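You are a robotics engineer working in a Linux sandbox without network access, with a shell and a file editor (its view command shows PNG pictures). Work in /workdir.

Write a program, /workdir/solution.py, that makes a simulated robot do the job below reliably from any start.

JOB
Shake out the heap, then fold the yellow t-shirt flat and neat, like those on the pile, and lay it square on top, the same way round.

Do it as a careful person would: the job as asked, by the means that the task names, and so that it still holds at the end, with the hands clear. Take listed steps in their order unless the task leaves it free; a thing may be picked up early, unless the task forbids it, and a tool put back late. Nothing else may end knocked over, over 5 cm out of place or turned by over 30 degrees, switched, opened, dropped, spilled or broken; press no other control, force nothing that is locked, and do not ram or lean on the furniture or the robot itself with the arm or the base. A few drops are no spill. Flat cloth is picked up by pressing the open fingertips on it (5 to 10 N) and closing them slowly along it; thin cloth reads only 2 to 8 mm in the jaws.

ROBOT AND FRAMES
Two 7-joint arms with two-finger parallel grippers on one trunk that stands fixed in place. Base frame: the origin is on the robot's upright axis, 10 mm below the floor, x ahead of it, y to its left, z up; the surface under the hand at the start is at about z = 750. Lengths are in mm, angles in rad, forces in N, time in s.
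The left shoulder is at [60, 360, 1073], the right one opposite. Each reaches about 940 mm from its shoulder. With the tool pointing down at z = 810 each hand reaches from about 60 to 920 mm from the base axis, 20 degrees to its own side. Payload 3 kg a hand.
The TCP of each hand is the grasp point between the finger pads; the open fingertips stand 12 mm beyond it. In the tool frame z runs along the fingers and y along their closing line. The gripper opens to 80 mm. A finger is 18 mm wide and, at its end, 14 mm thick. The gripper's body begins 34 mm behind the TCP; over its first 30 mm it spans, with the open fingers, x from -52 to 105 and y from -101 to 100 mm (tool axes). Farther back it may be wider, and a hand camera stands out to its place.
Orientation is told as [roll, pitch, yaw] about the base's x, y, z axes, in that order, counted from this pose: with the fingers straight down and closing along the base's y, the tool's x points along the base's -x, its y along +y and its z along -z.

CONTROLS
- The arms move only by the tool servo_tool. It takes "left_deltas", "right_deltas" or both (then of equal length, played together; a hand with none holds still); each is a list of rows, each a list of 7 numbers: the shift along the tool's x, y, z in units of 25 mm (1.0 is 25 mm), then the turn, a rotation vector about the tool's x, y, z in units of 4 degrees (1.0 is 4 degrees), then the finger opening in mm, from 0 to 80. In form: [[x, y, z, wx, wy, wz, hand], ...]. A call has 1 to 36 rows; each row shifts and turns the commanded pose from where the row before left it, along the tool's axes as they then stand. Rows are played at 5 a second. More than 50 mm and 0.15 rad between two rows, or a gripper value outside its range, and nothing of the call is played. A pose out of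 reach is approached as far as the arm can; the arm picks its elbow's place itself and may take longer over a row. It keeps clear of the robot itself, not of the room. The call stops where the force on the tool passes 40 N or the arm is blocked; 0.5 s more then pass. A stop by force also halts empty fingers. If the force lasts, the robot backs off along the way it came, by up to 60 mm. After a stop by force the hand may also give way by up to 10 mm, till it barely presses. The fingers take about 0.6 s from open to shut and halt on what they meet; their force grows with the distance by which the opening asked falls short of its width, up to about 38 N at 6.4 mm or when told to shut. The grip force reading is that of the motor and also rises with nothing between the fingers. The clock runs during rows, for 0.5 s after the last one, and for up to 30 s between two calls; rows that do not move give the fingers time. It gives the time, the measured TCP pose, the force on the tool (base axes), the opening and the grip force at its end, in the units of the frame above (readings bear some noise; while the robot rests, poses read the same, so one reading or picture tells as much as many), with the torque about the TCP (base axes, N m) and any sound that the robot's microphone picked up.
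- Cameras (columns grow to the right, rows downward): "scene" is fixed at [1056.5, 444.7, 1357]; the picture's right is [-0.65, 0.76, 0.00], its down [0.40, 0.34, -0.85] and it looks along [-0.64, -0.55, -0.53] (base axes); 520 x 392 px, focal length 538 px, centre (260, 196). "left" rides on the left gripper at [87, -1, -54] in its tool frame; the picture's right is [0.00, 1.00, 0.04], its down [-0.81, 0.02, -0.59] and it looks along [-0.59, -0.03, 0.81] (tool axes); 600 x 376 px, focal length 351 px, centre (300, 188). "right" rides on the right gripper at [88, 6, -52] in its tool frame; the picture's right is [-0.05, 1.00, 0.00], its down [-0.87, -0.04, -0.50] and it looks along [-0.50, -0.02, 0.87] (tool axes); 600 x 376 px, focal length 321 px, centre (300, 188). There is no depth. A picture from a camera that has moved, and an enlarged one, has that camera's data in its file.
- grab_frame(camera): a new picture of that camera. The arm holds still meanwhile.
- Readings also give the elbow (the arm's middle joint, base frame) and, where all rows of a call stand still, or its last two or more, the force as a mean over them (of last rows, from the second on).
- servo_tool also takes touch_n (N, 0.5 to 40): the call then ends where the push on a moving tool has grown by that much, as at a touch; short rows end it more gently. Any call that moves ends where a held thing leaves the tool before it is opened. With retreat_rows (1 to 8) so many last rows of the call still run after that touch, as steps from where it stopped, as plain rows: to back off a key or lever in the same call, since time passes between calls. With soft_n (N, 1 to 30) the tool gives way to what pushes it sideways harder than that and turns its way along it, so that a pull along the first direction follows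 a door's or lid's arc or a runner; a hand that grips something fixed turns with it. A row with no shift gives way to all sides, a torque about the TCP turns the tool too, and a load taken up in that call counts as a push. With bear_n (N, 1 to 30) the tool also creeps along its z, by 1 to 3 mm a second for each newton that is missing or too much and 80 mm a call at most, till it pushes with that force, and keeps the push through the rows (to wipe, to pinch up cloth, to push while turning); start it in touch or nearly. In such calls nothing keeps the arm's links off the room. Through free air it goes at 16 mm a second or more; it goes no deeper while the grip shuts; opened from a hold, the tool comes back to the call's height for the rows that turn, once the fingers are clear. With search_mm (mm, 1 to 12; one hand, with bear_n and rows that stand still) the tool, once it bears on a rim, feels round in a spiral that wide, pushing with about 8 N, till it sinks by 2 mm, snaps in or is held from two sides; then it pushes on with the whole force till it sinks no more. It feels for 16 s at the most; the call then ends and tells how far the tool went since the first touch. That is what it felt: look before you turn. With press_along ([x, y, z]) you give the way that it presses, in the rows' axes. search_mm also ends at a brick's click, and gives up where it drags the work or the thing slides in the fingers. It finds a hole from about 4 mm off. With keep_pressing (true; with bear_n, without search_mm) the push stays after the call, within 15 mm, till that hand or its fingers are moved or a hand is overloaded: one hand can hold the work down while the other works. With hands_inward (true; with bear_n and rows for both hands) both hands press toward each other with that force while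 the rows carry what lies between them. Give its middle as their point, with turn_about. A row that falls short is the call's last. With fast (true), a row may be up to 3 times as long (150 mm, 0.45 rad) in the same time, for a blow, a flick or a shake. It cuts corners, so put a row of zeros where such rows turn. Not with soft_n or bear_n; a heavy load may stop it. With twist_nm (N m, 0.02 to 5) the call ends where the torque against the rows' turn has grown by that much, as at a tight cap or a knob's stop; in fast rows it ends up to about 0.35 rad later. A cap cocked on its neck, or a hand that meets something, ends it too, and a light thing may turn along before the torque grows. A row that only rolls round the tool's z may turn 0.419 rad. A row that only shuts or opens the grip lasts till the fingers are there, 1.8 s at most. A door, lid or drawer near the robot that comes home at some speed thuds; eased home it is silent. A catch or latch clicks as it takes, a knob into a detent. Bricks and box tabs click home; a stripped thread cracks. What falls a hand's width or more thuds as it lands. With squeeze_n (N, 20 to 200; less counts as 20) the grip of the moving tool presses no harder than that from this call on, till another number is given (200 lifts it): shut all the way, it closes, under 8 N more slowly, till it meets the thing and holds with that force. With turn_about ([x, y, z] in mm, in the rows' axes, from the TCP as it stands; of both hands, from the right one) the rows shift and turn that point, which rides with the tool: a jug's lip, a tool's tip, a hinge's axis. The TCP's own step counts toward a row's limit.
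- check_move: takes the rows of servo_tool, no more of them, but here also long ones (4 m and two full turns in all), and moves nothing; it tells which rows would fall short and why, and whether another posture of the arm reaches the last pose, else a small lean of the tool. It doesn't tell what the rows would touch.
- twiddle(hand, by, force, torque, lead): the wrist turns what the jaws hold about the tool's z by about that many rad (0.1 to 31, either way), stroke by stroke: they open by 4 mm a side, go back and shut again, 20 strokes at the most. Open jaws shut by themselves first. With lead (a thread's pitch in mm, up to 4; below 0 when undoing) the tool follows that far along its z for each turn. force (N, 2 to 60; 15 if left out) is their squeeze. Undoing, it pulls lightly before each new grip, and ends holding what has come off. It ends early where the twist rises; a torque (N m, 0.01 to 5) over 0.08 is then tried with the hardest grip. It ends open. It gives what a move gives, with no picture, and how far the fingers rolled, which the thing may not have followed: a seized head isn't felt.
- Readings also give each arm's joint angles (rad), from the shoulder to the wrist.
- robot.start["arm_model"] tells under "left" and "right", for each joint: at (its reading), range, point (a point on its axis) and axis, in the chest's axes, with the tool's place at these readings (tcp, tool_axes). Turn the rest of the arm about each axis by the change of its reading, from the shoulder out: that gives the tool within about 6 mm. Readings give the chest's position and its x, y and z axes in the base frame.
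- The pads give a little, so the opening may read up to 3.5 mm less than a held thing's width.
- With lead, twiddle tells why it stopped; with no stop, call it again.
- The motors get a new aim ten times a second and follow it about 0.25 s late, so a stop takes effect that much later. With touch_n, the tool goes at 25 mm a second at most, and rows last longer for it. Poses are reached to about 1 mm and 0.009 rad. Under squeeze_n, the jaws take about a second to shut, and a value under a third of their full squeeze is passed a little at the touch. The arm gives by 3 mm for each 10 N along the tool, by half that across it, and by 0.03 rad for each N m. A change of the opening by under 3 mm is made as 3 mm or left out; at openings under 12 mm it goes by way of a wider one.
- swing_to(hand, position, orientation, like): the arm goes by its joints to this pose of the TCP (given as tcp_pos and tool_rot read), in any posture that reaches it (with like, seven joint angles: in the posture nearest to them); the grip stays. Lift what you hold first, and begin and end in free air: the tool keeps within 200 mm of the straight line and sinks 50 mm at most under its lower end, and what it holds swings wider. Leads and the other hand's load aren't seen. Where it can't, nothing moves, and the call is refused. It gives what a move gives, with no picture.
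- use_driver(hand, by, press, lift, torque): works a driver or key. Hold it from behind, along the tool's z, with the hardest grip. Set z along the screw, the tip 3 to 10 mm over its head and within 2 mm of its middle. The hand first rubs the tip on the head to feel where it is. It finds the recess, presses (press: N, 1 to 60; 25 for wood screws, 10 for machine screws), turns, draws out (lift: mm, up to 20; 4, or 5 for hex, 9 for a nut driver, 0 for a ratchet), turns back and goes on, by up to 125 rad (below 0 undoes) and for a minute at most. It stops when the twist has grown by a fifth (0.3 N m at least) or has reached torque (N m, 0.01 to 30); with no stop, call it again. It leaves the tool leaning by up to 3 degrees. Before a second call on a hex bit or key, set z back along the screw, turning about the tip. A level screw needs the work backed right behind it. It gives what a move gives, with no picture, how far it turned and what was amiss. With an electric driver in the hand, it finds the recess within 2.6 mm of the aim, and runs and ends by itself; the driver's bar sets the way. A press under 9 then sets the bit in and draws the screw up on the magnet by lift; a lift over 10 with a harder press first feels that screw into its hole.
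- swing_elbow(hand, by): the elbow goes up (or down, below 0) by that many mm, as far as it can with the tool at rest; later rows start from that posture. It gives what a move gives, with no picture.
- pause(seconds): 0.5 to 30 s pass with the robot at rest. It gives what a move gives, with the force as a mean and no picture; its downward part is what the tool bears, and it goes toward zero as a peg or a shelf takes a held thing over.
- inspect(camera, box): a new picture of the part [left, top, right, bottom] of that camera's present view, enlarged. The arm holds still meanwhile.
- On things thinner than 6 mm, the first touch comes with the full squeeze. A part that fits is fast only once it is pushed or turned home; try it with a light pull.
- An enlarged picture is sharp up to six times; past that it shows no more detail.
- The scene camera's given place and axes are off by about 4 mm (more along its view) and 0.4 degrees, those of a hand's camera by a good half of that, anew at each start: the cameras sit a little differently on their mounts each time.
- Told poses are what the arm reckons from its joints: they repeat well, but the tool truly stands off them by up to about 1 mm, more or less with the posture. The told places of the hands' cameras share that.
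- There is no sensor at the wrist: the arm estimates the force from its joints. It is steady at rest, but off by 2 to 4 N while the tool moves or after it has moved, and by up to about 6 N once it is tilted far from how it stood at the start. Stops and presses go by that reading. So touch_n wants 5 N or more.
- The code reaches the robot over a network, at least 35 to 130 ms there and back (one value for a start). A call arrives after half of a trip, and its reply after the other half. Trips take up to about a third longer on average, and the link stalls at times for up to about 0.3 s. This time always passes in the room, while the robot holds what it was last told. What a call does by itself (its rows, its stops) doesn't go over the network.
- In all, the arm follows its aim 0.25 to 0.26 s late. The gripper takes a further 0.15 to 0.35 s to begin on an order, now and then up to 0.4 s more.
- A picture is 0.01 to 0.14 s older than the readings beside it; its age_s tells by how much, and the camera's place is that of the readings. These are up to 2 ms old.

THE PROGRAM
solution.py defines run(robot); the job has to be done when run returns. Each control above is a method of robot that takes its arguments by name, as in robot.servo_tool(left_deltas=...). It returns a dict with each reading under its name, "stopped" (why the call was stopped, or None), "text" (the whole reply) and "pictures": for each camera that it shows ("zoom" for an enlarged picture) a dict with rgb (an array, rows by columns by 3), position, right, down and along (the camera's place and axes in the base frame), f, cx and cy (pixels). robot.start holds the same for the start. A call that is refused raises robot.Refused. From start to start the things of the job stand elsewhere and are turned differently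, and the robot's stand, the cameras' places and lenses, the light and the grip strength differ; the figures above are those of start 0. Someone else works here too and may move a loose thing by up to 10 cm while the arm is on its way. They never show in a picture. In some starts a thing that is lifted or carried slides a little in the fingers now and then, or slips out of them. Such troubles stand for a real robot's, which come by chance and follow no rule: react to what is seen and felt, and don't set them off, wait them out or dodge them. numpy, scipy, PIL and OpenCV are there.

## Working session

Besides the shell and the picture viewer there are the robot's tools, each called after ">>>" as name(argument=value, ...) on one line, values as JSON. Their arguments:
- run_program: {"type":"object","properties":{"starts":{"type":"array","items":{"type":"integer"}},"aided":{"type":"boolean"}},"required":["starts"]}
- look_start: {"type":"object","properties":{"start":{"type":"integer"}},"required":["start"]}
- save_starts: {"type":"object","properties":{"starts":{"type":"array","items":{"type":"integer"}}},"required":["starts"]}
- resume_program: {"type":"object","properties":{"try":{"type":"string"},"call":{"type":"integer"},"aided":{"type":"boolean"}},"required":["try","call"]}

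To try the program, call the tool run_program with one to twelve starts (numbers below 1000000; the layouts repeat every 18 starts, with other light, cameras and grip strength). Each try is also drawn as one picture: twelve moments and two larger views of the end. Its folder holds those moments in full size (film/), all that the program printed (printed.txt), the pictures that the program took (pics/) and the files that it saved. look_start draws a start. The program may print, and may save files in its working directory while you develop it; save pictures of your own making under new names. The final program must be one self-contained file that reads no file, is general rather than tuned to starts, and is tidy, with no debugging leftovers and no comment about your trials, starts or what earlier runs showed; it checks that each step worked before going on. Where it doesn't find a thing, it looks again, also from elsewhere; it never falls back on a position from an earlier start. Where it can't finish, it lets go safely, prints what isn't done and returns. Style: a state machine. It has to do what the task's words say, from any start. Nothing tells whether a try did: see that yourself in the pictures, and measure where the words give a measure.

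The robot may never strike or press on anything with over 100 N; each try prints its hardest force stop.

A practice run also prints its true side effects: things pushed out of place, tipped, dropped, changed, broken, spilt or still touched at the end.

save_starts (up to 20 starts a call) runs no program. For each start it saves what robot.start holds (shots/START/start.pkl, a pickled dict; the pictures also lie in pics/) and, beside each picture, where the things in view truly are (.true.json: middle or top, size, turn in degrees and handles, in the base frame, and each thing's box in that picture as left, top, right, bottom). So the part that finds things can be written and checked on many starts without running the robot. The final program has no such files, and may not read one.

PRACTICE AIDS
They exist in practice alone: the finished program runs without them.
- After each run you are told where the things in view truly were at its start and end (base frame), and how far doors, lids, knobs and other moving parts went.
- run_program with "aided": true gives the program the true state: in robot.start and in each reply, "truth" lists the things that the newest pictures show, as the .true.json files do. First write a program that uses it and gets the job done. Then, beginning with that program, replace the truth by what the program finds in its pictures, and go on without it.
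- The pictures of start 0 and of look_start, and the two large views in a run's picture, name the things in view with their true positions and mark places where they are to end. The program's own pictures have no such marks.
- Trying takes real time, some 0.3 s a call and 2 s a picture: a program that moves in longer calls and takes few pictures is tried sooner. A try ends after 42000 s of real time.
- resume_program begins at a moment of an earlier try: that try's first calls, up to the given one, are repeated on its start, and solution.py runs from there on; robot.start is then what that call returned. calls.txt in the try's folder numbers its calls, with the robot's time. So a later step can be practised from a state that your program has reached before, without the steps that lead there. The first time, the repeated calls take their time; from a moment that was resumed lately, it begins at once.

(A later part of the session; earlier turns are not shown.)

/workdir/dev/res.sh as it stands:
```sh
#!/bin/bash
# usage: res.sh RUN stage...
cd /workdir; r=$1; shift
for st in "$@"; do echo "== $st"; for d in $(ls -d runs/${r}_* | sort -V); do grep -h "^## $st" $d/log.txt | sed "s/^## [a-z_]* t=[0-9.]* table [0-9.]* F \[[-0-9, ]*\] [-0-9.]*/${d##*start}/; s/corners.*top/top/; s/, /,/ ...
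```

>>> run_program(starts=[1,2,3,4,5,6,7,8,15,101,119,137], aided=true)

```text
start 1: the program ran to its end; ended at 154 s after 79 calls; force stops 0; side effects: none; picture: runs/013_start1/film.png
truly, at the start (base frame, mm): yellow t-shirt middle [677.0, 28.0, 736.0], its own corners (two of the hem, then the upper outer ends) [[817.0, -150.0, 736.0], [888.0, 110.0, 738.0], [647.0, 253.0, 737.0], [537.0, -151.0, 737.0]], the middle of its top edge [522.0, 70.0, 735.0], 100% lying open; folded blue t-shirt middle [748.0, 481.0, 770.0]; folded green t-shirt middle [740.0, 477.0, 751.0]; linen board middle [741.0, 478.0, 738.0], turned 64.0 degrees
truly, at the end (base frame, mm): yellow t-shirt middle [773.0, 468.0, 794.0], its own corners (two of the hem, then the upper outer ends) [[708.0, 464.0, 782.0], [772.0, 544.0, 789.0], [710.0, 468.0, 802.0], [763.0, 497.0, 793.0]], the middle of its top edge [688.0, 510.0, 788.0], 31% lying open; folded blue t-shirt middle [748.0, 481.0, 769.0]; folded green t-shirt middle [740.0, 477.0, 751.0]; linen board middle [741.0, 478.0, 738.0], turned 64.0 degrees
wall 842

start 2: the program ran to its end; ended at 94 s after 49 calls; force stops 0; side effects: child tee is still touched; picture: runs/013_start2/film.png
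truly, at the start (base frame, mm): yellow t-shirt middle [678.0, 6.0, 750.0], its own corners (two of the hem, then the upper outer ends) [[892.0, -68.0, 750.0], [811.0, 189.0, 752.0], [531.0, 179.0, 751.0], [657.0, -219.0, 751.0]], the middle of its top edge [524.0, -42.0, 749.0], 100% lying open; folded blue t-shirt middle [619.0, 399.0, 784.0]; folded green t-shirt middle [619.0, 390.0, 765.0]; linen board middle [619.0, 391.0, 752.0], turned 132.0 degrees
truly, at the end (base frame, mm): yellow t-shirt middle [653.0, 5.0, 755.0], its own corners (two of the hem, then the upper outer ends) [[482.0, -45.0, 765.0], [479.0, 14.0, 766.0], [743.0, -32.0, 761.0], [730.0, 59.0, 773.0]], the middle of its top edge [808.0, 21.0, 749.0], 53% lying open; folded green t-shirt middle [619.0, 390.0, 765.0]; linen board middle [619.0, 391.0, 752.0], turned 132.0 degrees; folded blue t-shirt middle [619.0, 399.0, 784.0]
TROUBLE fold_half the right hand fell short by 19 mm
wall 408

start 3: the program ran to its end; ended at 65 s after 37 calls; force stops 0; side effects: none; picture: runs/013_start3/film.png
truly, at the start (base frame, mm): yellow t-shirt middle [556.0, 27.0, 734.0], its own corners (two of the hem, then the upper outer ends) [[769.0, -51.0, 734.0], [692.0, 207.0, 736.0], [413.0, 203.0, 735.0], [531.0, -198.0, 735.0]], the middle of its top edge [402.0, -19.0, 733.0], 100% lying open; linen board middle [503.0, 395.0, 736.0], turned 119.0 degrees
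truly, at the end (base frame, mm): yellow t-shirt middle [634.0, 17.0, 738.0], its own corners (two of the hem, then the upper outer ends) [[474.0, -105.0, 734.0], [475.0, 146.0, 738.0], [714.0, 216.0, 735.0], [708.0, -180.0, 733.0]], the middle of its top edge [659.0, 22.0, 735.0], 74% lying open; folded blue t-shirt middle [505.0, 402.0, 768.0]; folded green t-shirt middle [504.0, 394.0, 749.0]; linen board middle [503.0, 395.0, 736.0], turned 119.0 degrees
TROUBLE shake the shirt does not lie spread out
wall 355

start 4: the program ran to its end; ended at 65 s after 37 calls; force stops 0; side effects: none; picture: runs/013_start4/film.png
truly, at the start (base frame, mm): yellow t-shirt middle [632.0, 6.0, 739.0], its own corners (two of the hem, then the upper outer ends) [[850.0, -57.0, 739.0], [756.0, 196.0, 741.0], [477.0, 172.0, 740.0], [622.0, -220.0, 740.0]], the middle of its top edge [481.0, -49.0, 738.0], 100% lying open; folded blue t-shirt middle [488.0, 354.0, 773.0]; folded green t-shirt middle [485.0, 346.0, 754.0]; linen board middle [485.0, 347.0, 741.0], turned 108.0 degrees
truly, at the end (base frame, mm): yellow t-shirt middle [651.0, -2.0, 743.0], its own corners (two of the hem, then the upper outer ends) [[496.0, -138.0, 738.0], [492.0, 123.0, 739.0], [720.0, 200.0, 744.0], [719.0, -202.0, 739.0]], the middle of its top edge [663.0, 1.0, 743.0], 74% lying open; folded blue t-shirt middle [488.0, 354.0, 773.0]; folded green t-shirt middle [485.0, 346.0, 754.0]; linen board middle [485.0, 347.0, 741.0], turned 108.0 degrees
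TROUBLE shake the shirt does not lie spread out
wall 380

start 5: the program ran to its end; ended at 141 s after 76 calls; force stops 0; side effects: none; picture: runs/013_start5/film.png
truly, at the start (base frame, mm): yellow t-shirt middle [619.0, 15.0, 749.0], its own corners (two of the hem, then the upper outer ends) [[783.0, -142.0, 749.0], [817.0, 125.0, 751.0], [559.0, 234.0, 750.0], [506.0, -181.0, 750.0]], the middle of its top edge [460.0, 36.0, 749.0], 100% lying open; folded blue t-shirt middle [664.0, 372.0, 784.0]; folded green t-shirt middle [656.0, 371.0, 764.0]; linen board middle [656.0, 372.0, 751.0], turned 48.0 degrees
truly, at the end (base frame, mm): yellow t-shirt middle [687.0, 355.0, 806.0], its own corners (two of the hem, then the upper outer ends) [[609.0, 372.0, 810.0], [652.0, 423.0, 811.0], [647.0, 344.0, 807.0], [682.0, 378.0, 798.0]], the middle of its top edge [641.0, 408.0, 805.0], 27% lying open; folded blue t-shirt middle [664.0, 372.0, 783.0]; folded green t-shirt middle [656.0, 371.0, 764.0]; linen board middle [656.0, 372.0, 751.0], turned 48.0 degrees
wall 730

start 6: the program ran to its end; ended at 106 s after 58 calls; force stops 0; side effects: none; picture: runs/013_start6/film.png
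truly, at the start (base frame, mm): yellow t-shirt middle [688.0, 3.0, 752.0], its own corners (two of the hem, then the upper outer ends) [[861.0, -142.0, 752.0], [877.0, 126.0, 755.0], [612.0, 217.0, 753.0], [588.0, -201.0, 753.0]], the middle of its top edge [527.0, 12.0, 752.0], 100% lying open; folded blue t-shirt middle [646.0, 403.0, 787.0]; folded green t-shirt middle [638.0, 400.0, 767.0]; linen board middle [639.0, 401.0, 754.0], turned 58.0 degrees
truly, at the end (base frame, mm): yellow t-shirt middle [565.0, -15.0, 764.0], its own corners (two of the hem, then the upper outer ends) [[493.0, -52.0, 762.0], [495.0, 12.0, 763.0], [547.0, -64.0, 765.0], [532.0, 30.0, 760.0]], the middle of its top edge [485.0, -22.0, 765.0], 26% lying open
TROUBLE fold_half the shirt is not folded like those on the pile
wall 550

start 7: the program ran to its end; ended at 137 s after 75 calls; force stops 0; side effects: none; picture: runs/013_start7/film.png
truly, at the start (base frame, mm): yellow t-shirt middle [651.0, 13.0, 746.0], its own corners (two of the hem, then the upper outer ends) [[833.0, -122.0, 745.0], [833.0, 147.0, 748.0], [563.0, 222.0, 746.0], [563.0, -196.0, 746.0]], the middle of its top edge [490.0, 13.0, 745.0], 100% lying open; folded blue t-shirt middle [673.0, 436.0, 780.0]; folded green t-shirt middle [665.0, 436.0, 761.0]; linen board middle [666.0, 436.0, 747.0], turned 44.0 degrees
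truly, at the end (base frame, mm): yellow t-shirt middle [696.0, 384.0, 799.0], its own corners (two of the hem, then the upper outer ends) [[646.0, 407.0, 791.0], [651.0, 391.0, 790.0], [655.0, 399.0, 815.0], [696.0, 431.0, 803.0]], the middle of its top edge [647.0, 450.0, 803.0], 26% lying open; folded blue t-shirt middle [673.0, 436.0, 779.0]; folded green t-shirt middle [665.0, 436.0, 760.0]; linen board middle [666.0, 436.0, 747.0], turned 44.0 degrees
wall 734

start 8: the program ran to its end; ended at 139 s after 77 calls; force stops 0; side effects: none; picture: runs/013_start8/film.png
truly, at the start (base frame, mm): yellow t-shirt middle [662.0, 51.0, 750.0], its own corners (two of the hem, then the upper outer ends) [[864.0, -52.0, 749.0], [820.0, 213.0, 752.0], [543.0, 241.0, 755.0], [611.0, -170.0, 751.0]], the middle of its top edge [504.0, 24.0, 749.0], 100% lying open; folded blue t-shirt middle [582.0, 400.0, 784.0]; folded green t-shirt middle [583.0, 391.0, 765.0]; linen board middle [582.0, 392.0, 751.0], turned 134.0 degrees
truly, at the end (base frame, mm): yellow t-shirt middle [602.0, 419.0, 810.0], its own corners (two of the hem, then the upper outer ends) [[636.0, 387.0, 811.0], [543.0, 383.0, 810.0], [615.0, 383.0, 815.0], [599.0, 372.0, 796.0]], the middle of its top edge [534.0, 370.0, 798.0], 25% lying open; folded blue t-shirt middle [581.0, 399.0, 783.0]; folded green t-shirt middle [582.0, 391.0, 764.0]; linen board middle [582.0, 392.0, 751.0], turned 134.0 degrees
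wall 810

start 15: the program ran to its end; ended at 96 s after 56 calls; force stops 0; side effects: none; picture: runs/013_start15/film.png
truly, at the start (base frame, mm): yellow t-shirt middle [531.0, 8.0, 741.0], its own corners (two of the hem, then the upper outer ends) [[691.0, -152.0, 741.0], [731.0, 114.0, 743.0], [475.0, 227.0, 742.0], [414.0, -186.0, 742.0]], the middle of its top edge [372.0, 31.0, 740.0], 100% lying open; folded blue t-shirt middle [630.0, 333.0, 775.0]; folded green t-shirt middle [624.0, 326.0, 756.0]; linen board middle [625.0, 327.0, 743.0], turned 87.0 degrees
truly, at the end (base frame, mm): yellow t-shirt middle [527.0, -15.0, 754.0], its own corners (two of the hem, then the upper outer ends) [[453.0, -47.0, 758.0], [454.0, 15.0, 752.0], [510.0, -48.0, 759.0], [510.0, -23.0, 743.0]], the middle of its top edge [447.0, -30.0, 764.0], 28% lying open; folded blue t-shirt middle [630.0, 333.0, 775.0]; folded green t-shirt middle [624.0, 326.0, 756.0]
TROUBLE fold_half the shirt is not folded like those on the pile
wall 511

start 101: the program ran to its end; ended at 63 s after 37 calls; force stops 0; side effects: none; picture: runs/013_start101/film.png
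truly, at the start (base frame, mm): yellow t-shirt middle [512.0, -13.0, 745.0], its own corners (two of the hem, then the upper outer ends) [[683.0, -161.0, 745.0], [704.0, 107.0, 748.0], [441.0, 202.0, 746.0], [408.0, -214.0, 746.0]], the middle of its top edge [352.0, 0.0, 745.0], 100% lying open; folded blue t-shirt middle [501.0, 416.0, 780.0]; folded green t-shirt middle [494.0, 411.0, 761.0]; linen board middle [495.0, 412.0, 747.0], turned 80.0 degrees
truly, at the end (base frame, mm): yellow t-shirt middle [634.0, 2.0, 748.0], its own corners (two of the hem, then the upper outer ends) [[474.0, -131.0, 745.0], [476.0, 134.0, 747.0], [709.0, 204.0, 749.0], [711.0, -197.0, 744.0]], the middle of its top edge [646.0, 4.0, 745.0], 75% lying open; folded blue t-shirt middle [501.0, 416.0, 780.0]; folded green t-shirt middle [494.0, 411.0, 761.0]
TROUBLE shake the shirt does not lie spread out
wall 350

start 119: the program ran to its end; ended at 99 s after 58 calls; force stops 0; side effects: none; picture: runs/013_start119/film.png
truly, at the start (base frame, mm): yellow t-shirt middle [512.0, -13.0, 745.0], its own corners (two of the hem, then the upper outer ends) [[683.0, -162.0, 745.0], [704.0, 107.0, 748.0], [441.0, 202.0, 746.0], [408.0, -215.0, 746.0]], the middle of its top edge [352.0, 0.0, 745.0], 100% lying open; folded blue t-shirt middle [501.0, 416.0, 780.0]; folded green t-shirt middle [494.0, 411.0, 761.0]; linen board middle [495.0, 412.0, 747.0], turned 80.0 degrees
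truly, at the end (base frame, mm): yellow t-shirt middle [526.0, -14.0, 756.0], its own corners (two of the hem, then the upper outer ends) [[448.0, -46.0, 756.0], [452.0, 27.0, 760.0], [506.0, -56.0, 757.0], [505.0, 21.0, 752.0]], the middle of its top edge [443.0, -16.0, 752.0], 28% lying open
TROUBLE fold_half the shirt is not folded like those on the pile
wall 540

start 137: the program ran to its end; ended at 65 s after 37 calls; force stops 0; side effects: none; picture: runs/013_start137/film.png
truly, at the start (base frame, mm): yellow t-shirt middle [512.0, -13.0, 745.0], its own corners (two of the hem, then the upper outer ends) [[683.0, -162.0, 745.0], [704.0, 107.0, 748.0], [441.0, 202.0, 746.0], [408.0, -215.0, 746.0]], the middle of its top edge [352.0, 0.0, 745.0], 100% lying open; folded blue t-shirt middle [501.0, 416.0, 780.0]; folded green t-shirt middle [494.0, 411.0, 761.0]; linen board middle [495.0, 412.0, 747.0], turned 80.0 degrees
truly, at the end (base frame, mm): yellow t-shirt middle [630.0, 1.0, 750.0], its own corners (two of the hem, then the upper outer ends) [[463.0, -127.0, 745.0], [469.0, 134.0, 752.0], [720.0, 200.0, 744.0], [711.0, -202.0, 746.0]], the middle of its top edge [663.0, 3.0, 748.0], 80% lying open
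TROUBLE shake the shirt does not lie spread out
wall 361
```

```bash
cd /workdir && dev/res.sh 013 fold_right fold_half check; W=2100 python3 dev/tops.py 013 210 shake:left:0 fold_right fold_half check
```

```text
== fold_right
1 edges -76,75 -76,77 -77,78 -79,79 -80,77 | neck -4,-7,0 own 314,-38,14 313,26,14 52,-39,12 62,25,24 top 44
2 edges -74,72 -73,74 -74,75 -76,76 -76,75 | neck -3,-2,1 own 328,-28,17 324,31,18 68,-46,12 70,45,26 top 31
5 edges -80,80 -77,76 -78,78 -77,78 -76,77 | neck 0,5,2 own 318,-32,15 316,33,19 63,-38,14 59,20,21 top 35
6 edges -72,67 -71,72 -74,73 -76,76 -78,76 | neck -4,-3,3 own 327,-38,15 321,30,19 72,-52,16 69,44,21 top 32
7 edges -79,76 -77,76 -78,78 -78,80 -77,78 | neck -6,-2,2 own 318,-35,16 319,35,18 74,-22,14 57,23,25 top 36
8 edges -70,64 -68,70 -69,74 -72,74 -73,68 | neck -6,4,2 own 322,-32,18 312,23,19 74,-33,17 66,49,19 top 29
15 edges -80,78 -78,78 -77,78 -77,77 -74,75 | neck -2,1,2 own 326,-35,19 321,27,17 67,-31,12 59,29,14 top 30
119 edges -75,71 -73,74 -76,78 -78,81 -78,77 | neck -4,-2,2 own 327,-35,16 323,37,17 70,-44,12 73,37,24 top 29
== fold_half
1 rect 0,0 0.0 size 139,163 over 12 | neck -32,-3,38 own -63,-25,12 -57,34,8 -51,-33,14 -26,18,6 top 64
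2 rect 165,0 0.0 size 335,148 over 13 | neck -3,-2,1 own 328,-28,17 324,31,18 68,-46,13 70,45,25 top 31
5 rect 0,0 0.0 size 152,157 over 8 | neck -75,13,14 own -65,-27,13 -64,29,11 -21,-29,14 -25,13,5 top 46
6 rect 0,0 0.0 size 128,151 over 30 | neck -62,-2,16 own -56,-33,13 -50,31,14 -3,-49,16 -12,46,11 top 44
7 rect 0,0 0.0 size 142,159 over 15 | neck -69,-11,22 own -57,-30,12 -56,39,17 -5,-32,13 -18,14,12 top 49
8 rect 0,0 0.0 size 149,145 over 1 | neck -38,11,35 own -69,-27,13 -62,16,14 -8,-29,17 -33,-27,9 top 59
15 rect 0,0 0.0 size 121,158 over 40 | neck -57,-7,25 own -54,-25,19 -44,37,13 3,-33,20 6,-8,4 top 44
119 rect 0,0 0.0 size 117,157 over 43 | neck -57,-4,9 own -52,-33,13 -48,40,17 7,-43,14 5,34,9 top 40
== check
1 rect 18,-2 -8.3 size 186,162 over 19 | neck -67,0,54 own -29,-33,48 -6,67,54 -29,-29,68 6,21,58 top 78
5 rect 8,0 3.0 size 123,166 over 39 | neck -42,13,58 own -42,-35,63 -44,32,64 5,-31,60 9,18,51 top 85
7 rect 45,-14 -12.4 size 156,134 over 14 | neck -26,-7,60 own 4,-37,48 19,-45,47 16,-37,72 21,15,60 top 87
8 rect 19,1 -3.5 size 156,133 over 18 | neck -54,14,51 own 30,-45,64 -39,17,63 13,-33,68 -7,-30,49 top 92
```

View /workdir/pics/sheet.png

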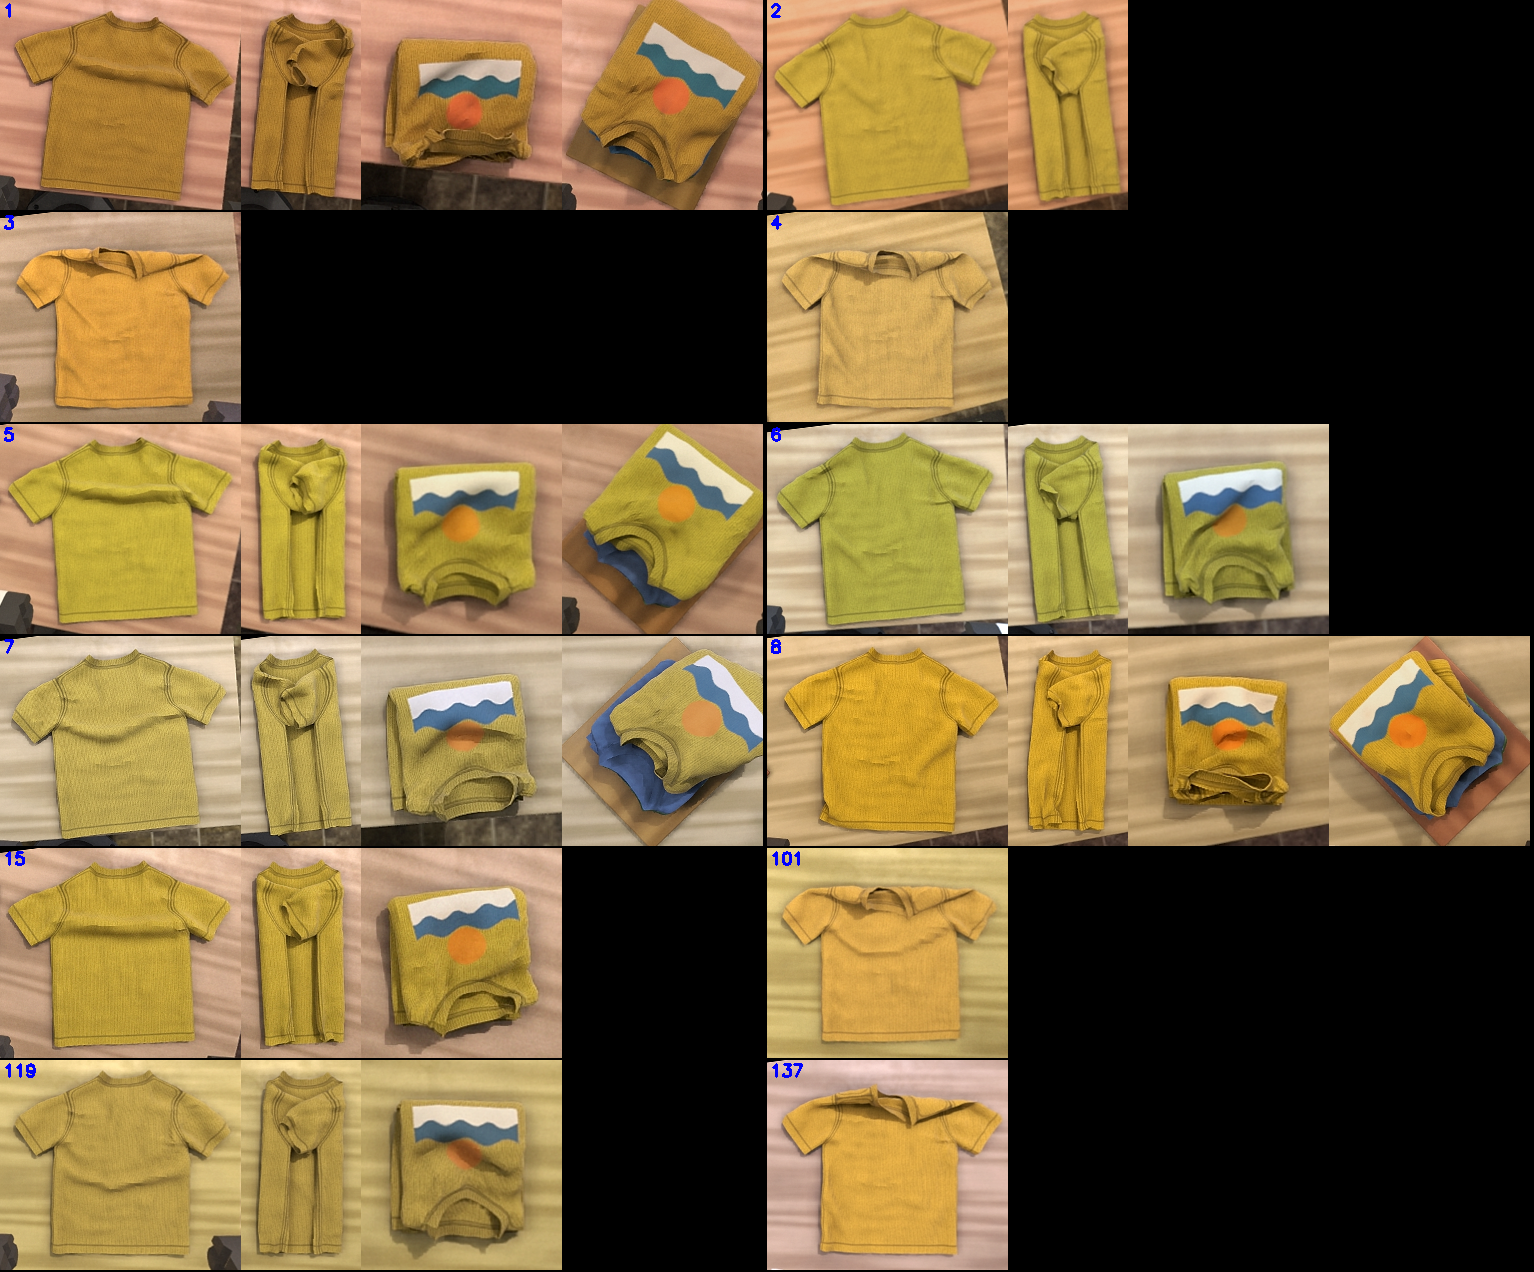

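```bash
cd /workdir && ls . src dev && cat src/a_head.py src/b_arms.py
```

```text
.:
dev
mont.py
pics
runs
shots
solution.py
src
start0
tr.py

dev:
base.py
build.sh
common.py
dbg.py
e1.py
e2.py
e3.py
e4.py
ids.py
lay.py
mkids.py
mkres.py
mock.py
mock2.py
multi.py
off.py
res.sh
sep.py
t1.py
t2.py
tail.py
tops.py
var.py
view.py

src:
a_head.py
b_arms.py
c_vision.py
d_job.py
"""Shake out a t-shirt, fold it like those on the pile and lay it on top.

The shirt is lifted by its shoulders, shaken and spread face down. Both sides are
folded in, the collar end is folded over onto the hem, and one hand carries the
packet to the pile. Both hand cameras check the cloth after every step.

Lengths are in mm. A hand's pose is [x, y, z, yaw, lean x, lean y], where the lean
is the horizontal way in which the wrist tips, times the angle.
"""
from contextlib import suppress

import cv2
import numpy as np
from scipy import ndimage, optimize
from scipy.spatial.transform import Rotation

HANDS = ("left", "right")
SIDE = {"left": 1, "right": -1}
TOOL_DOWN = np.diag([-1.0, 1.0, -1.0])
FINGERTIP = 12.0
rad = np.radians


class Trouble(Exception):
    """A step did not go as planned."""


def unit(v):
    return np.asarray(v, float) / np.linalg.norm(v)


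def heading(angle):
    return np.array([np.cos(angle), np.sin(angle)])


def angle_of(v):
    return float(np.arctan2(v[1], v[0]))


def wrap(angle, about=0.0, period=2 * np.pi):
    return (angle - about + period / 2) % period - period / 2 + about


def pose(xy, z, yaw, lean=(0.0, 0.0)):
    return np.array([xy[0], xy[1], z, yaw, lean[0], lean[1]], float)


def shifted(p, xy=(0.0, 0.0), z=0.0):
    return p + pose(xy, z, 0.0)


def at_height(p, z):
    return shifted(p, z=z - p[2])


def tool_axes(p):
    tip = Rotation.from_rotvec([-p[5], p[4], 0.0]) * Rotation.from_rotvec([0.0, 0.0, p[3]])
    return tip.as_matrix() @ TOOL_DOWN


def pose_from_axes(hand, position, axes):
    up = -axes[:, 2]
    lean = up[:2] * np.arccos(np.clip(up[2], -1, 1)) / max(np.linalg.norm(up[:2]), 1e-9)
    twist = Rotation.from_rotvec([lean[1], -lean[0], 0.0]).as_matrix() @ axes @ TOOL_DOWN
    return pose(position, position[2], wrap(angle_of(twist[:, 0]), -SIDE[hand] * rad(130)), lean)


class Arms:
    """Moves the hands through poses in the base frame and checks that they arrive."""

    HOME_JOINTS = [0.0, -0.1, 0.0, 2.3, 0.0, 0.9, -1.6]

    def __init__(self, robot):
        self.robot = robot
        self.readings = robot.start
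        self.jaws = {hand: min(80.0, robot.start[hand + "_opening"]) for hand in HANDS}
        self.mounts = {}
        for hand in HANDS:
            picture = robot.start["pictures"].get(hand) or self.picture(hand)
            axes = tool_axes(self.pose(hand))
            self.mounts[hand] = (axes.T @ (picture["position"] - self.pose(hand)[:3]),
                                 axes.T @ np.array([picture[k] for k in ("right", "down", "along")]).T)

    def pose(self, hand):
        axes = Rotation.from_euler("xyz", self.readings[hand + "_tool_rot"]).as_matrix() @ TOOL_DOWN
        return pose_from_axes(hand, self.readings[hand + "_tcp_pos"], axes)

    def opening(self, hand):
        return self.readings[hand + "_opening"]

    def holds(self, hand):
        return self.jaws[hand] == 0 and self.opening(hand) > 0.5

    def picture(self, hand):
        return self.robot.grab_frame(camera=hand)["pictures"][hand]

    def camera_pose(self, hand, eye, target, yaw):
        """The pose that puts the hand's camera at eye, looking at target."""
        along = unit(np.subtract(target, eye))
        right = np.array([-np.sin(yaw), np.cos(yaw), 0.0])
        right = unit(right - along * (right @ along))
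        offset, mount = self.mounts[hand]
        axes = np.array([right, np.cross(along, right), along]).T @ mount.T
        return pose_from_axes(hand, eye - axes @ offset, axes)

    def rows(self, routes, step, turn):
        """Cut the hands' routes, lists of poses of equal length, into servo rows."""
        here = {hand: self.pose(hand) for hand in routes}
        rows = {hand: [] for hand in routes}
        for goals in zip(*routes.values()):
            legs = {hand: goal - here[hand] for hand, goal in zip(routes, goals)}
            count = int(np.ceil(max(max(np.linalg.norm(leg[:3]) / step, np.linalg.norm(leg[3:]) / turn, 1)
                                    for leg in legs.values())))
            for hand, leg in legs.items():
                for _ in range(count):
                    axes, there = tool_axes(here[hand]), here[hand] + leg / count
                    spin = Rotation.from_matrix(axes.T @ tool_axes(there)).as_rotvec()
                    row = np.r_[axes.T @ leg[:3] / count / 25, spin / rad(4), self.jaws[hand]]
                    rows[hand].append(row.tolist())
                    here[hand] = there
        return rows

    def play(self, rows, **options):
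        self.readings = self.robot.servo_tool(**{hand + "_deltas": r for hand, r in rows.items()}, **options)
        return self.readings["stopped"]

    def follow(self, routes, step=40.0, jaws=None):
        """Go along the routes at up to step mm a row."""
        if jaws is not None:
            self.jaws.update({hand: float(jaws) for hand in routes})
        fast = step > 48
        rows = self.rows(routes, step, 0.28 if fast else 0.12)
        for first in range(0, len(next(iter(rows.values()))), 36):
            stopped = self.play({hand: r[first:first + 36] for hand, r in rows.items()}, fast=fast)
            if stopped:
                raise Trouble(stopped)
        for hand, route in routes.items():
            miss = route[-1] - self.pose(hand)
            if np.linalg.norm(miss[:3]) > 12 or np.linalg.norm(miss[3:]) > 0.15:
                raise Trouble(f"the {hand} hand fell short by {np.linalg.norm(miss[:3]):.0f} mm")

    def go(self, goals, step=80.0, jaws=None):
        self.follow({hand: [goal] for hand, goal in goals.items()}, step, jaws)

    def can_follow(self, routes):
        rows = self.rows(routes, 150.0, 0.5)
        reply = self.robot.check_move(**{hand + "_deltas": r[:36] for hand, r in rows.items()})
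        return "every row is in reach" in reply["text"]

    def part(self, low):
        """Draw both hands straight out to their own sides, no lower than low."""
        goals = {}
        for hand in HANDS:
            goal = self.pose(hand)
            goal[1] = SIDE[hand] * max(SIDE[hand] * goal[1], 220)
            goals[hand] = at_height(goal, max(goal[2], low))
        self.go(goals)

    def enter(self, goals, jaws):
        """Bring the hands to their goals from their own sides, already turned."""
        routes = {}
        for hand, goal in goals.items():
            beside = shifted(goal, z=70)
            beside[1] = SIDE[hand] * max(SIDE[hand] * goal[1], 200)
            routes[hand] = [beside, goal]
        self.follow(routes, 80.0, jaws)


    def unwind(self):
        """Give an arm whose joints have wound up its plain posture again."""
        for hand in HANDS:
            if np.abs(self.readings[hand + "_joint angles"])[[0, 2, 4]].max() > 1.1:
                with suppress(self.robot.Refused):
                    self.readings = self.robot.swing_to(
                        hand=hand, position=[520, SIDE[hand] * 330, 1050],
                        orientation=[0, 0, -SIDE[hand] * np.pi / 2], like=self.HOME_JOINTS)

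    def press(self, hands, openings, force):
        rows = {hand: [[0.0] * 6 + [float(opening)] for opening in openings] for hand in hands}
        self.jaws.update({hand: float(openings[-1]) for hand in hands})
        stopped = self.play(rows, bear_n=force, squeeze_n=60)
        if stopped:
            raise Trouble(stopped)

    def feel_down(self, hand, depth):
        """The height of the fingertips once they rest on what lies below them."""
        if not self.play(self.rows({hand: [shifted(self.pose(hand), z=-depth)]}, 4.0, 1.0), touch_n=6):
            raise Trouble("the fingers felt no table")
        self.press([hand], [self.jaws[hand]] * 3, 7)
        return self.pose(hand)[2] - FINGERTIP

    def pinch(self, grips, width, force=7):
        """Press the open fingertips on the cloth and close them along it."""
        self.go(grips, 20.0, width)
        self.press(grips, [width] * 3 + [0] * 2, force)
        for squeeze in (200, 50):
            if min(self.readings[hand + "_grip_force"] for hand in grips) < 15:
                self.play({hand: [[0.0, 0.0, -0.06, 0.0, 0.0, 0.0, 0.0]] for hand in grips}, squeeze_n=squeeze)
        self.check_hold(grips)

    def check_hold(self, hands):
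        for hand in hands:
            if not self.holds(hand):
                raise Trouble(f"the {hand} hand does not hold the cloth")

    def carry(self, routes, step=40.0):
        self.follow(routes, step)
        self.check_hold(routes)

    def stroke_off(self, ways, width, stroke):
        """Let go and brush over the pinched edge, by (distance, rise) steps along each hand's way."""
        self.follow({hand: [shifted(self.pose(hand), way * far, rise) for far, rise in ((0, 0), *stroke)]
                     for hand, way in ways.items()}, 45.0, width)
```

```bash
cd /workdir && cat src/c_vision.py
```

```text
# A map is a view from straight above: rows run along the base's x, columns along its y.
CELL = 1.5
MAP_CORNER = np.array([150.0, -480.0])
MAP_XY = MAP_CORNER + CELL * np.stack(np.mgrid[:640, :820], axis=-1)

# A t-shirt's shape as (down from the back of the neck, sideways); its size is fitted.
COLLAR_TIP, CUFF_TOP, CUFF_LOW, ARMPIT, HEM_CORNER = (-12, 47), (81, 214), (153, 171), (140, 134), (343, 134)
HALF_OUTLINE = np.array([(0, 0), (-1, 30), COLLAR_TIP, CUFF_TOP, CUFF_LOW, ARMPIT, HEM_CORNER, (343, 0)], float)
OUTLINE = np.vstack([HALF_OUTLINE, HALF_OUTLINE[-2::-1] * [1, -1]])


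class Frame:
    """A garment's place: s runs down from its neck, t sideways toward the robot's left."""

    def __init__(self, origin, angle):
        self.origin, self.angle = np.array(origin, float), angle
        self.yaw = wrap(angle, 0.0, np.pi)
        self.down, self.left = heading(angle), heading(self.yaw + np.pi / 2)

    def at(self, s, t):
        return self.origin + np.multiply.outer(s, self.down) + np.multiply.outer(t, self.left)

    def local(self, xy):
        return (xy - self.origin) @ np.array([self.down, self.left]).T


class View:
    """A hand camera's picture in logarithmic colours, without the hand's own fingers."""

    def __init__(self, picture, hand_pose, opening):
        self.picture = picture
        self.colours = np.log(cv2.GaussianBlur(picture["rgb"].astype(np.float32), (0, 0), 1.0) + 8)
        self.clear = np.ones(self.colours.shape[:2], np.uint8)
        for side in (1, -1):
            finger = np.array([(x, side * (opening / 2 + y), z) for x in (-13, 13)
                               for y, z in ((-3, 15), (17, 15), (-3, -34), (32, -34))])
            pixels = self.pixels(hand_pose[:3] + finger @ tool_axes(hand_pose).T)
            cv2.fillConvexPoly(self.clear, cv2.convexHull(pixels.astype(np.int32)), 0)

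    def pixels(self, points):
        p = self.picture
        rays = points - p["position"]
        depth = np.maximum(rays @ p["along"], 1.0)
        return np.stack([p["cx"] - 0.5 + p["f"] * (rays @ p["right"]) / depth,
                         p["cy"] - 0.5 + p["f"] * (rays @ p["down"]) / depth], axis=-1).astype(np.float32)

    def maps(self, z):
        """Yellowness, redness and brightness of the plane at height z, and where it is seen."""
        pixels = self.pixels(np.dstack([MAP_XY, np.full(MAP_XY.shape[:2], z)]))
        red, green, blue = cv2.split(cv2.remap(self.colours, pixels, None, cv2.INTER_LINEAR,
                                               borderMode=cv2.BORDER_REPLICATE))
        seen = cv2.remap(self.clear, pixels, None, cv2.INTER_NEAREST) > 0
        return (red + green) / 2 - blue, red - green, (red + green) / 2, seen


def sample(field, xy):
    cells = np.moveaxis((np.asarray(xy) - MAP_CORNER) / CELL, -1, 0)
    return ndimage.map_coordinates(field.astype(np.float32, copy=False), cells, order=1,
                                   mode="nearest", output=float)


def along_line(corners, spacing=6.0):
    corners = np.asarray(corners, float)
    run = np.r_[0, np.cumsum(np.linalg.norm(np.diff(corners, axis=0), axis=1))]
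    stations = np.linspace(0, run[-1], int(run[-1] / spacing) + 2)
    return np.stack([np.interp(stations, run, c) for c in corners.T], axis=1)


def filled(polygon):
    mask = np.zeros(MAP_XY.shape[:2], np.uint8)
    cv2.fillPoly(mask, [np.round((polygon - MAP_CORNER)[:, ::-1] / CELL).astype(np.int32)], 1)
    return mask > 0


def depth_in(mask):
    """How far each cell lies inside the mask; negative outside."""
    inside, outside = (cv2.distanceTransform(m.astype(np.uint8), cv2.DIST_L2, 0) for m in (mask, ~mask))
    return CELL * np.where(mask, inside - 0.5, 0.5 - outside)


def opened(mask, width):
    size = int(width / CELL) | 1
    disc = cv2.getStructuringElement(cv2.MORPH_ELLIPSE, (size, size))
    return cv2.morphologyEx(mask.astype(np.uint8), cv2.MORPH_OPEN, disc) > 0


def largest_blob(mask):
    labels, count = ndimage.label(mask)
    if not count:
        return mask
    return ndimage.binary_fill_holes(labels == 1 + np.argmax(np.bincount(labels.ravel())[1:]))


def area(mask):
    return mask.sum() * CELL ** 2


def blend(fields, weights):
    return sum(f * w for f, w in zip(fields, weights)) / np.maximum(sum(weights), 1e-6)


def fit(misses, guess, scales):
    """The parameters that make misses(parameters) smallest, and the misses that remain."""
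    guess, scales = np.array(guess, float), np.array(scales, float)
    result = optimize.least_squares(lambda x: misses(guess + (x - 10) * scales), np.full(len(guess), 10.0),
                                    loss="soft_l1", f_scale=1.5, diff_step=0.03, max_nfev=60)
    return guess + (result.x - 10) * scales, np.abs(result.fun)


def search_shirt(views, z):
    """The place where a t-shirt's outline has most yellow inside against outside, and that contrast."""
    maps = [view.maps(z) for view in views.values()]
    seen = [m[3] for m in maps]
    yellow = blend([m[0] - np.median(m[0][m[3]]) for m in maps], seen)
    coarse = 4
    yellow = cv2.resize(np.maximum(yellow, 0).astype(np.float32), None, fx=1 / coarse, fy=1 / coarse,
                        interpolation=cv2.INTER_AREA)
    best = (-np.inf, None)
    for angle in rad(np.arange(0, 360, 4)):
        shirt = Frame(-170 * heading(angle), angle)
        shape = np.zeros((101, 101), np.uint8)
        cv2.fillPoly(shape, [np.round(shirt.at(*OUTLINE.T)[:, ::-1] / (coarse * CELL) + 50).astype(np.int32)], 1)
        inner = shape - cv2.erode(shape, np.ones((7, 7)))
        outer = cv2.dilate(shape, np.ones((7, 7))) - shape
        score = cv2.filter2D(yellow, -1, inner / inner.sum() - outer / outer.sum(), borderType=cv2.BORDER_CONSTANT)
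        if score.max() > best[0]:
            cell = np.array(np.unravel_index(score.argmax(), score.shape))
            best = (score.max(), Frame(shirt.origin + MAP_CORNER + (cell * coarse + 1.5) * CELL, angle))
    return best[1], best[0]


class ClothColour:
    """How one camera shows the shirt's yellow against the table."""

    def __init__(self, view, shirt, z):
        yellow, red, _, seen = view.maps(z)
        depth = depth_in(filled(shirt.at(*OUTLINE.T)))
        cloth, table = seen & (depth > 12), seen & (depth < -10) & (depth > -40)
        if min(cloth.sum(), table.sum()) < 1000:
            raise Trouble("too little of the shirt is in view")
        self.cloth = np.median(yellow[cloth]), np.median(red[cloth])
        self.table = np.percentile(yellow[table], 70), np.median(red[table])

    def share(self, yellow, red):
        """About 1 on the cloth, 0 on anything else."""
        share = np.clip((yellow - self.table[0]) / (self.cloth[0] - self.table[0]), 0, 1)
        tint = np.abs(red - self.table[1] - share * (self.cloth[1] - self.table[1]))
        return share * np.clip((0.11 - tint) / 0.06, 0, 1)


def cloth_mask(views, colours, z, bridge=0):
    """The shirt's outline at height z; each camera counts most for what lies under it."""
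    shares, weights = [], []
    for hand, view in views.items():
        yellow, red, _, seen = view.maps(z)
        shares.append(colours[hand].share(yellow, red))
        weights.append(seen / (1 + np.sum((MAP_XY - view.picture["position"][:2]) ** 2, axis=-1) / 200 ** 2))
    mask = opened(blend(shares, weights) > 0.55, 7)
    if bridge:
        labels, _ = ndimage.label(mask)
        mask &= np.bincount(labels.ravel())[labels] * CELL ** 2 > 300
        mask |= depth_in(depth_in(mask) > -bridge) > bridge
    return largest_blob(mask)


def fit_outline(mask, guess, points, size, firmness=(60, 60)):
    """Lay points of the shirt's shape on the mask's edge: frame, (length, width) scale and misses."""
    depth = depth_in(mask)

    def misses(p):
        return np.r_[sample(depth, Frame(p[:2], p[2]).at(*(points * p[3:]).T)), (p[3:] - size) * firmness]

    p, left_over = fit(misses, [*guess.origin, guess.angle, *size], [1, 1, 0.004, 0.004, 0.006])
    return Frame(p[:2], p[2]), p[3:], left_over[:-2]


def find_table(views, shirt, z):
    """The table's near right corner as a frame, or None where its edges do not stand out."""
    maps = [view.maps(z)[2:] for view in views.values()]
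    corners = shirt.at(*OUTLINE.T)

    def edge(inward, along):
        offsets = (corners @ inward).min() + np.arange(-220, 16, 2.0)
        stations = np.arange((corners @ along).min() + 20, (corners @ along).max(), 8.0)
        grid = offsets[:, None, None] * inward + stations[None, :, None] * along
        total = count = 0
        for bright, seen in maps:
            values, known = sample(bright, grid), sample(seen, grid) > 0.99
            known = known[4:] & known[:-4]
            total += (np.clip(values[4:] - values[:-4], -0.6, 0.6) * known).sum(axis=1)
            count += known.sum(axis=1)
        steps = ndimage.uniform_filter1d(total / np.maximum(count, len(stations) / 2), 3)
        return steps.max(), offsets[2 + steps.argmax()]

    found = []
    for angle in shirt.yaw + rad(np.arange(-25, 25.5, 0.5)):
        ahead, left = heading(angle), heading(angle + np.pi / 2)
        (near_step, near), (right_step, right) = edge(ahead, left), edge(left, ahead)
        found.append((near_step + right_step, min(near_step, right_step), Frame(near * ahead + right * left, angle)))
    _, weakest, corner = max(found, key=lambda f: f[0])
    return corner if weakest > 0.2 else None


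def spot_pile(views, z, within):
    """The middle of a folded garment that is neither yellow nor wood, or None."""
    maps = [view.maps(z) for view in views.values()]
    cool = [(red < np.median(red[seen]) - 0.1) & (yellow + red < np.median((yellow + red)[seen]) - 0.55)
            for yellow, red, _, seen in maps]
    cool = blend(cool, [m[3] for m in maps]) > 0.4
    blob = largest_blob(opened(cool & within, 45))
    return MAP_XY[blob].mean(axis=0) if area(blob) > 5000 else None


def extent(points, frame):
    """The lowest and highest (s, t) of the points."""
    local = frame.local(points)
    return local.min(axis=0), local.max(axis=0)


def edge_angle(mask):
    """The direction of a roughly rectangular mask's edges, up to quarter turns."""
    smooth = cv2.GaussianBlur(mask.astype(np.float32), (0, 0), 4)
    slope = cv2.Scharr(smooth, -1, 0, 1) + 1j * cv2.Scharr(smooth, -1, 1, 0)
    slope = slope[np.abs(slope) > 0.5]
    angle = np.angle(np.sum(np.abs(slope) * np.exp(4j * np.angle(slope)))) / 4
    for _ in range(3):
        off = wrap(np.angle(slope) - angle, 0.0, np.pi / 2)
        angle += np.average(off, weights=np.abs(slope) * np.exp(-(off / 0.2) ** 2))
    return angle


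def measure_pile(view, middle, z):
    """The top garment's frame, set at its middle, and its (length, width); None if it is unclear."""
    yellow, red, bright, seen = view.maps(z)
    reach = np.linalg.norm(MAP_XY - middle, axis=-1)
    core = seen & (reach < 35)
    if not core.any():
        return None
    alike = np.hypot(yellow - np.median(yellow[core]), red - np.median(red[core])) < 0.3
    mask = largest_blob(opened(alike & seen & (reach < 200), 5))
    if not 12000 < area(mask) < 50000 or not seen[depth_in(mask) > -4].all():
        return None
    points, found = MAP_XY[mask], []
    for angle in edge_angle(mask) + np.arange(4) * np.pi / 2:
        frame = Frame(points.mean(axis=0), angle)
        low, high = extent(points, frame)
        s, t = (frame.local(points) - [low[0], (low[1] + high[1]) / 2]).T
        t = t / (high[1] - low[1])
        tips = max(s[(side * t > 0.18) & (side * t < 0.36)].min() for side in (1, -1))
        notch = s[np.abs(t) < 0.1].min() - tips
        ribbing = bright[mask].mean() - bright[mask][(np.abs(t) < 0.25) & (s > 12) & (s < 58)].mean()
        found.append((notch / 7 + ribbing / 0.1, Frame(frame.at(*(low + high) / 2), angle), high - low))
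    found.sort(key=lambda f: -f[0])
    return found[0][1:] if found[0][0] - found[1][0] > 0.4 else None



def fit_rectangle(mask, angle):
    """A folded garment's frame, set at its middle, its (length, width), and how far anything sticks out."""
    points = MAP_XY[mask]
    if len(points) < 2000:
        raise Trouble("the shirt is not where it should be")
    frame = Frame(points.mean(axis=0), wrap(edge_angle(mask), angle, np.pi / 2))
    local = frame.local(points)
    edges = np.zeros((2, 2))
    for axis in (0, 1):
        lanes = ((local[:, 1 - axis] - local[:, 1 - axis].min()) // 4).astype(int)
        for end, extreme in enumerate((ndimage.minimum, ndimage.maximum)):
            edges[end, axis] = np.median(extreme(local[:, axis], lanes, np.unique(lanes)))
    overhang = np.maximum(edges[0] - local, local - edges[1]).max()
    return Frame(frame.at(*edges.mean(axis=0)), frame.angle), edges[1] - edges[0], overhang


def reach_of(mask, frame, axis, lane, width=12):
    """Where the cloth begins and ends along one of the frame's axes, within a lane across it."""
    local = frame.local(MAP_XY[mask])
    inside = local[np.abs(local[:, 1 - axis] - lane) < width / 2, axis]
    if not len(inside):
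        raise Trouble("the shirt is not where it should be")
    return np.array([inside.min(), inside.max()])
```

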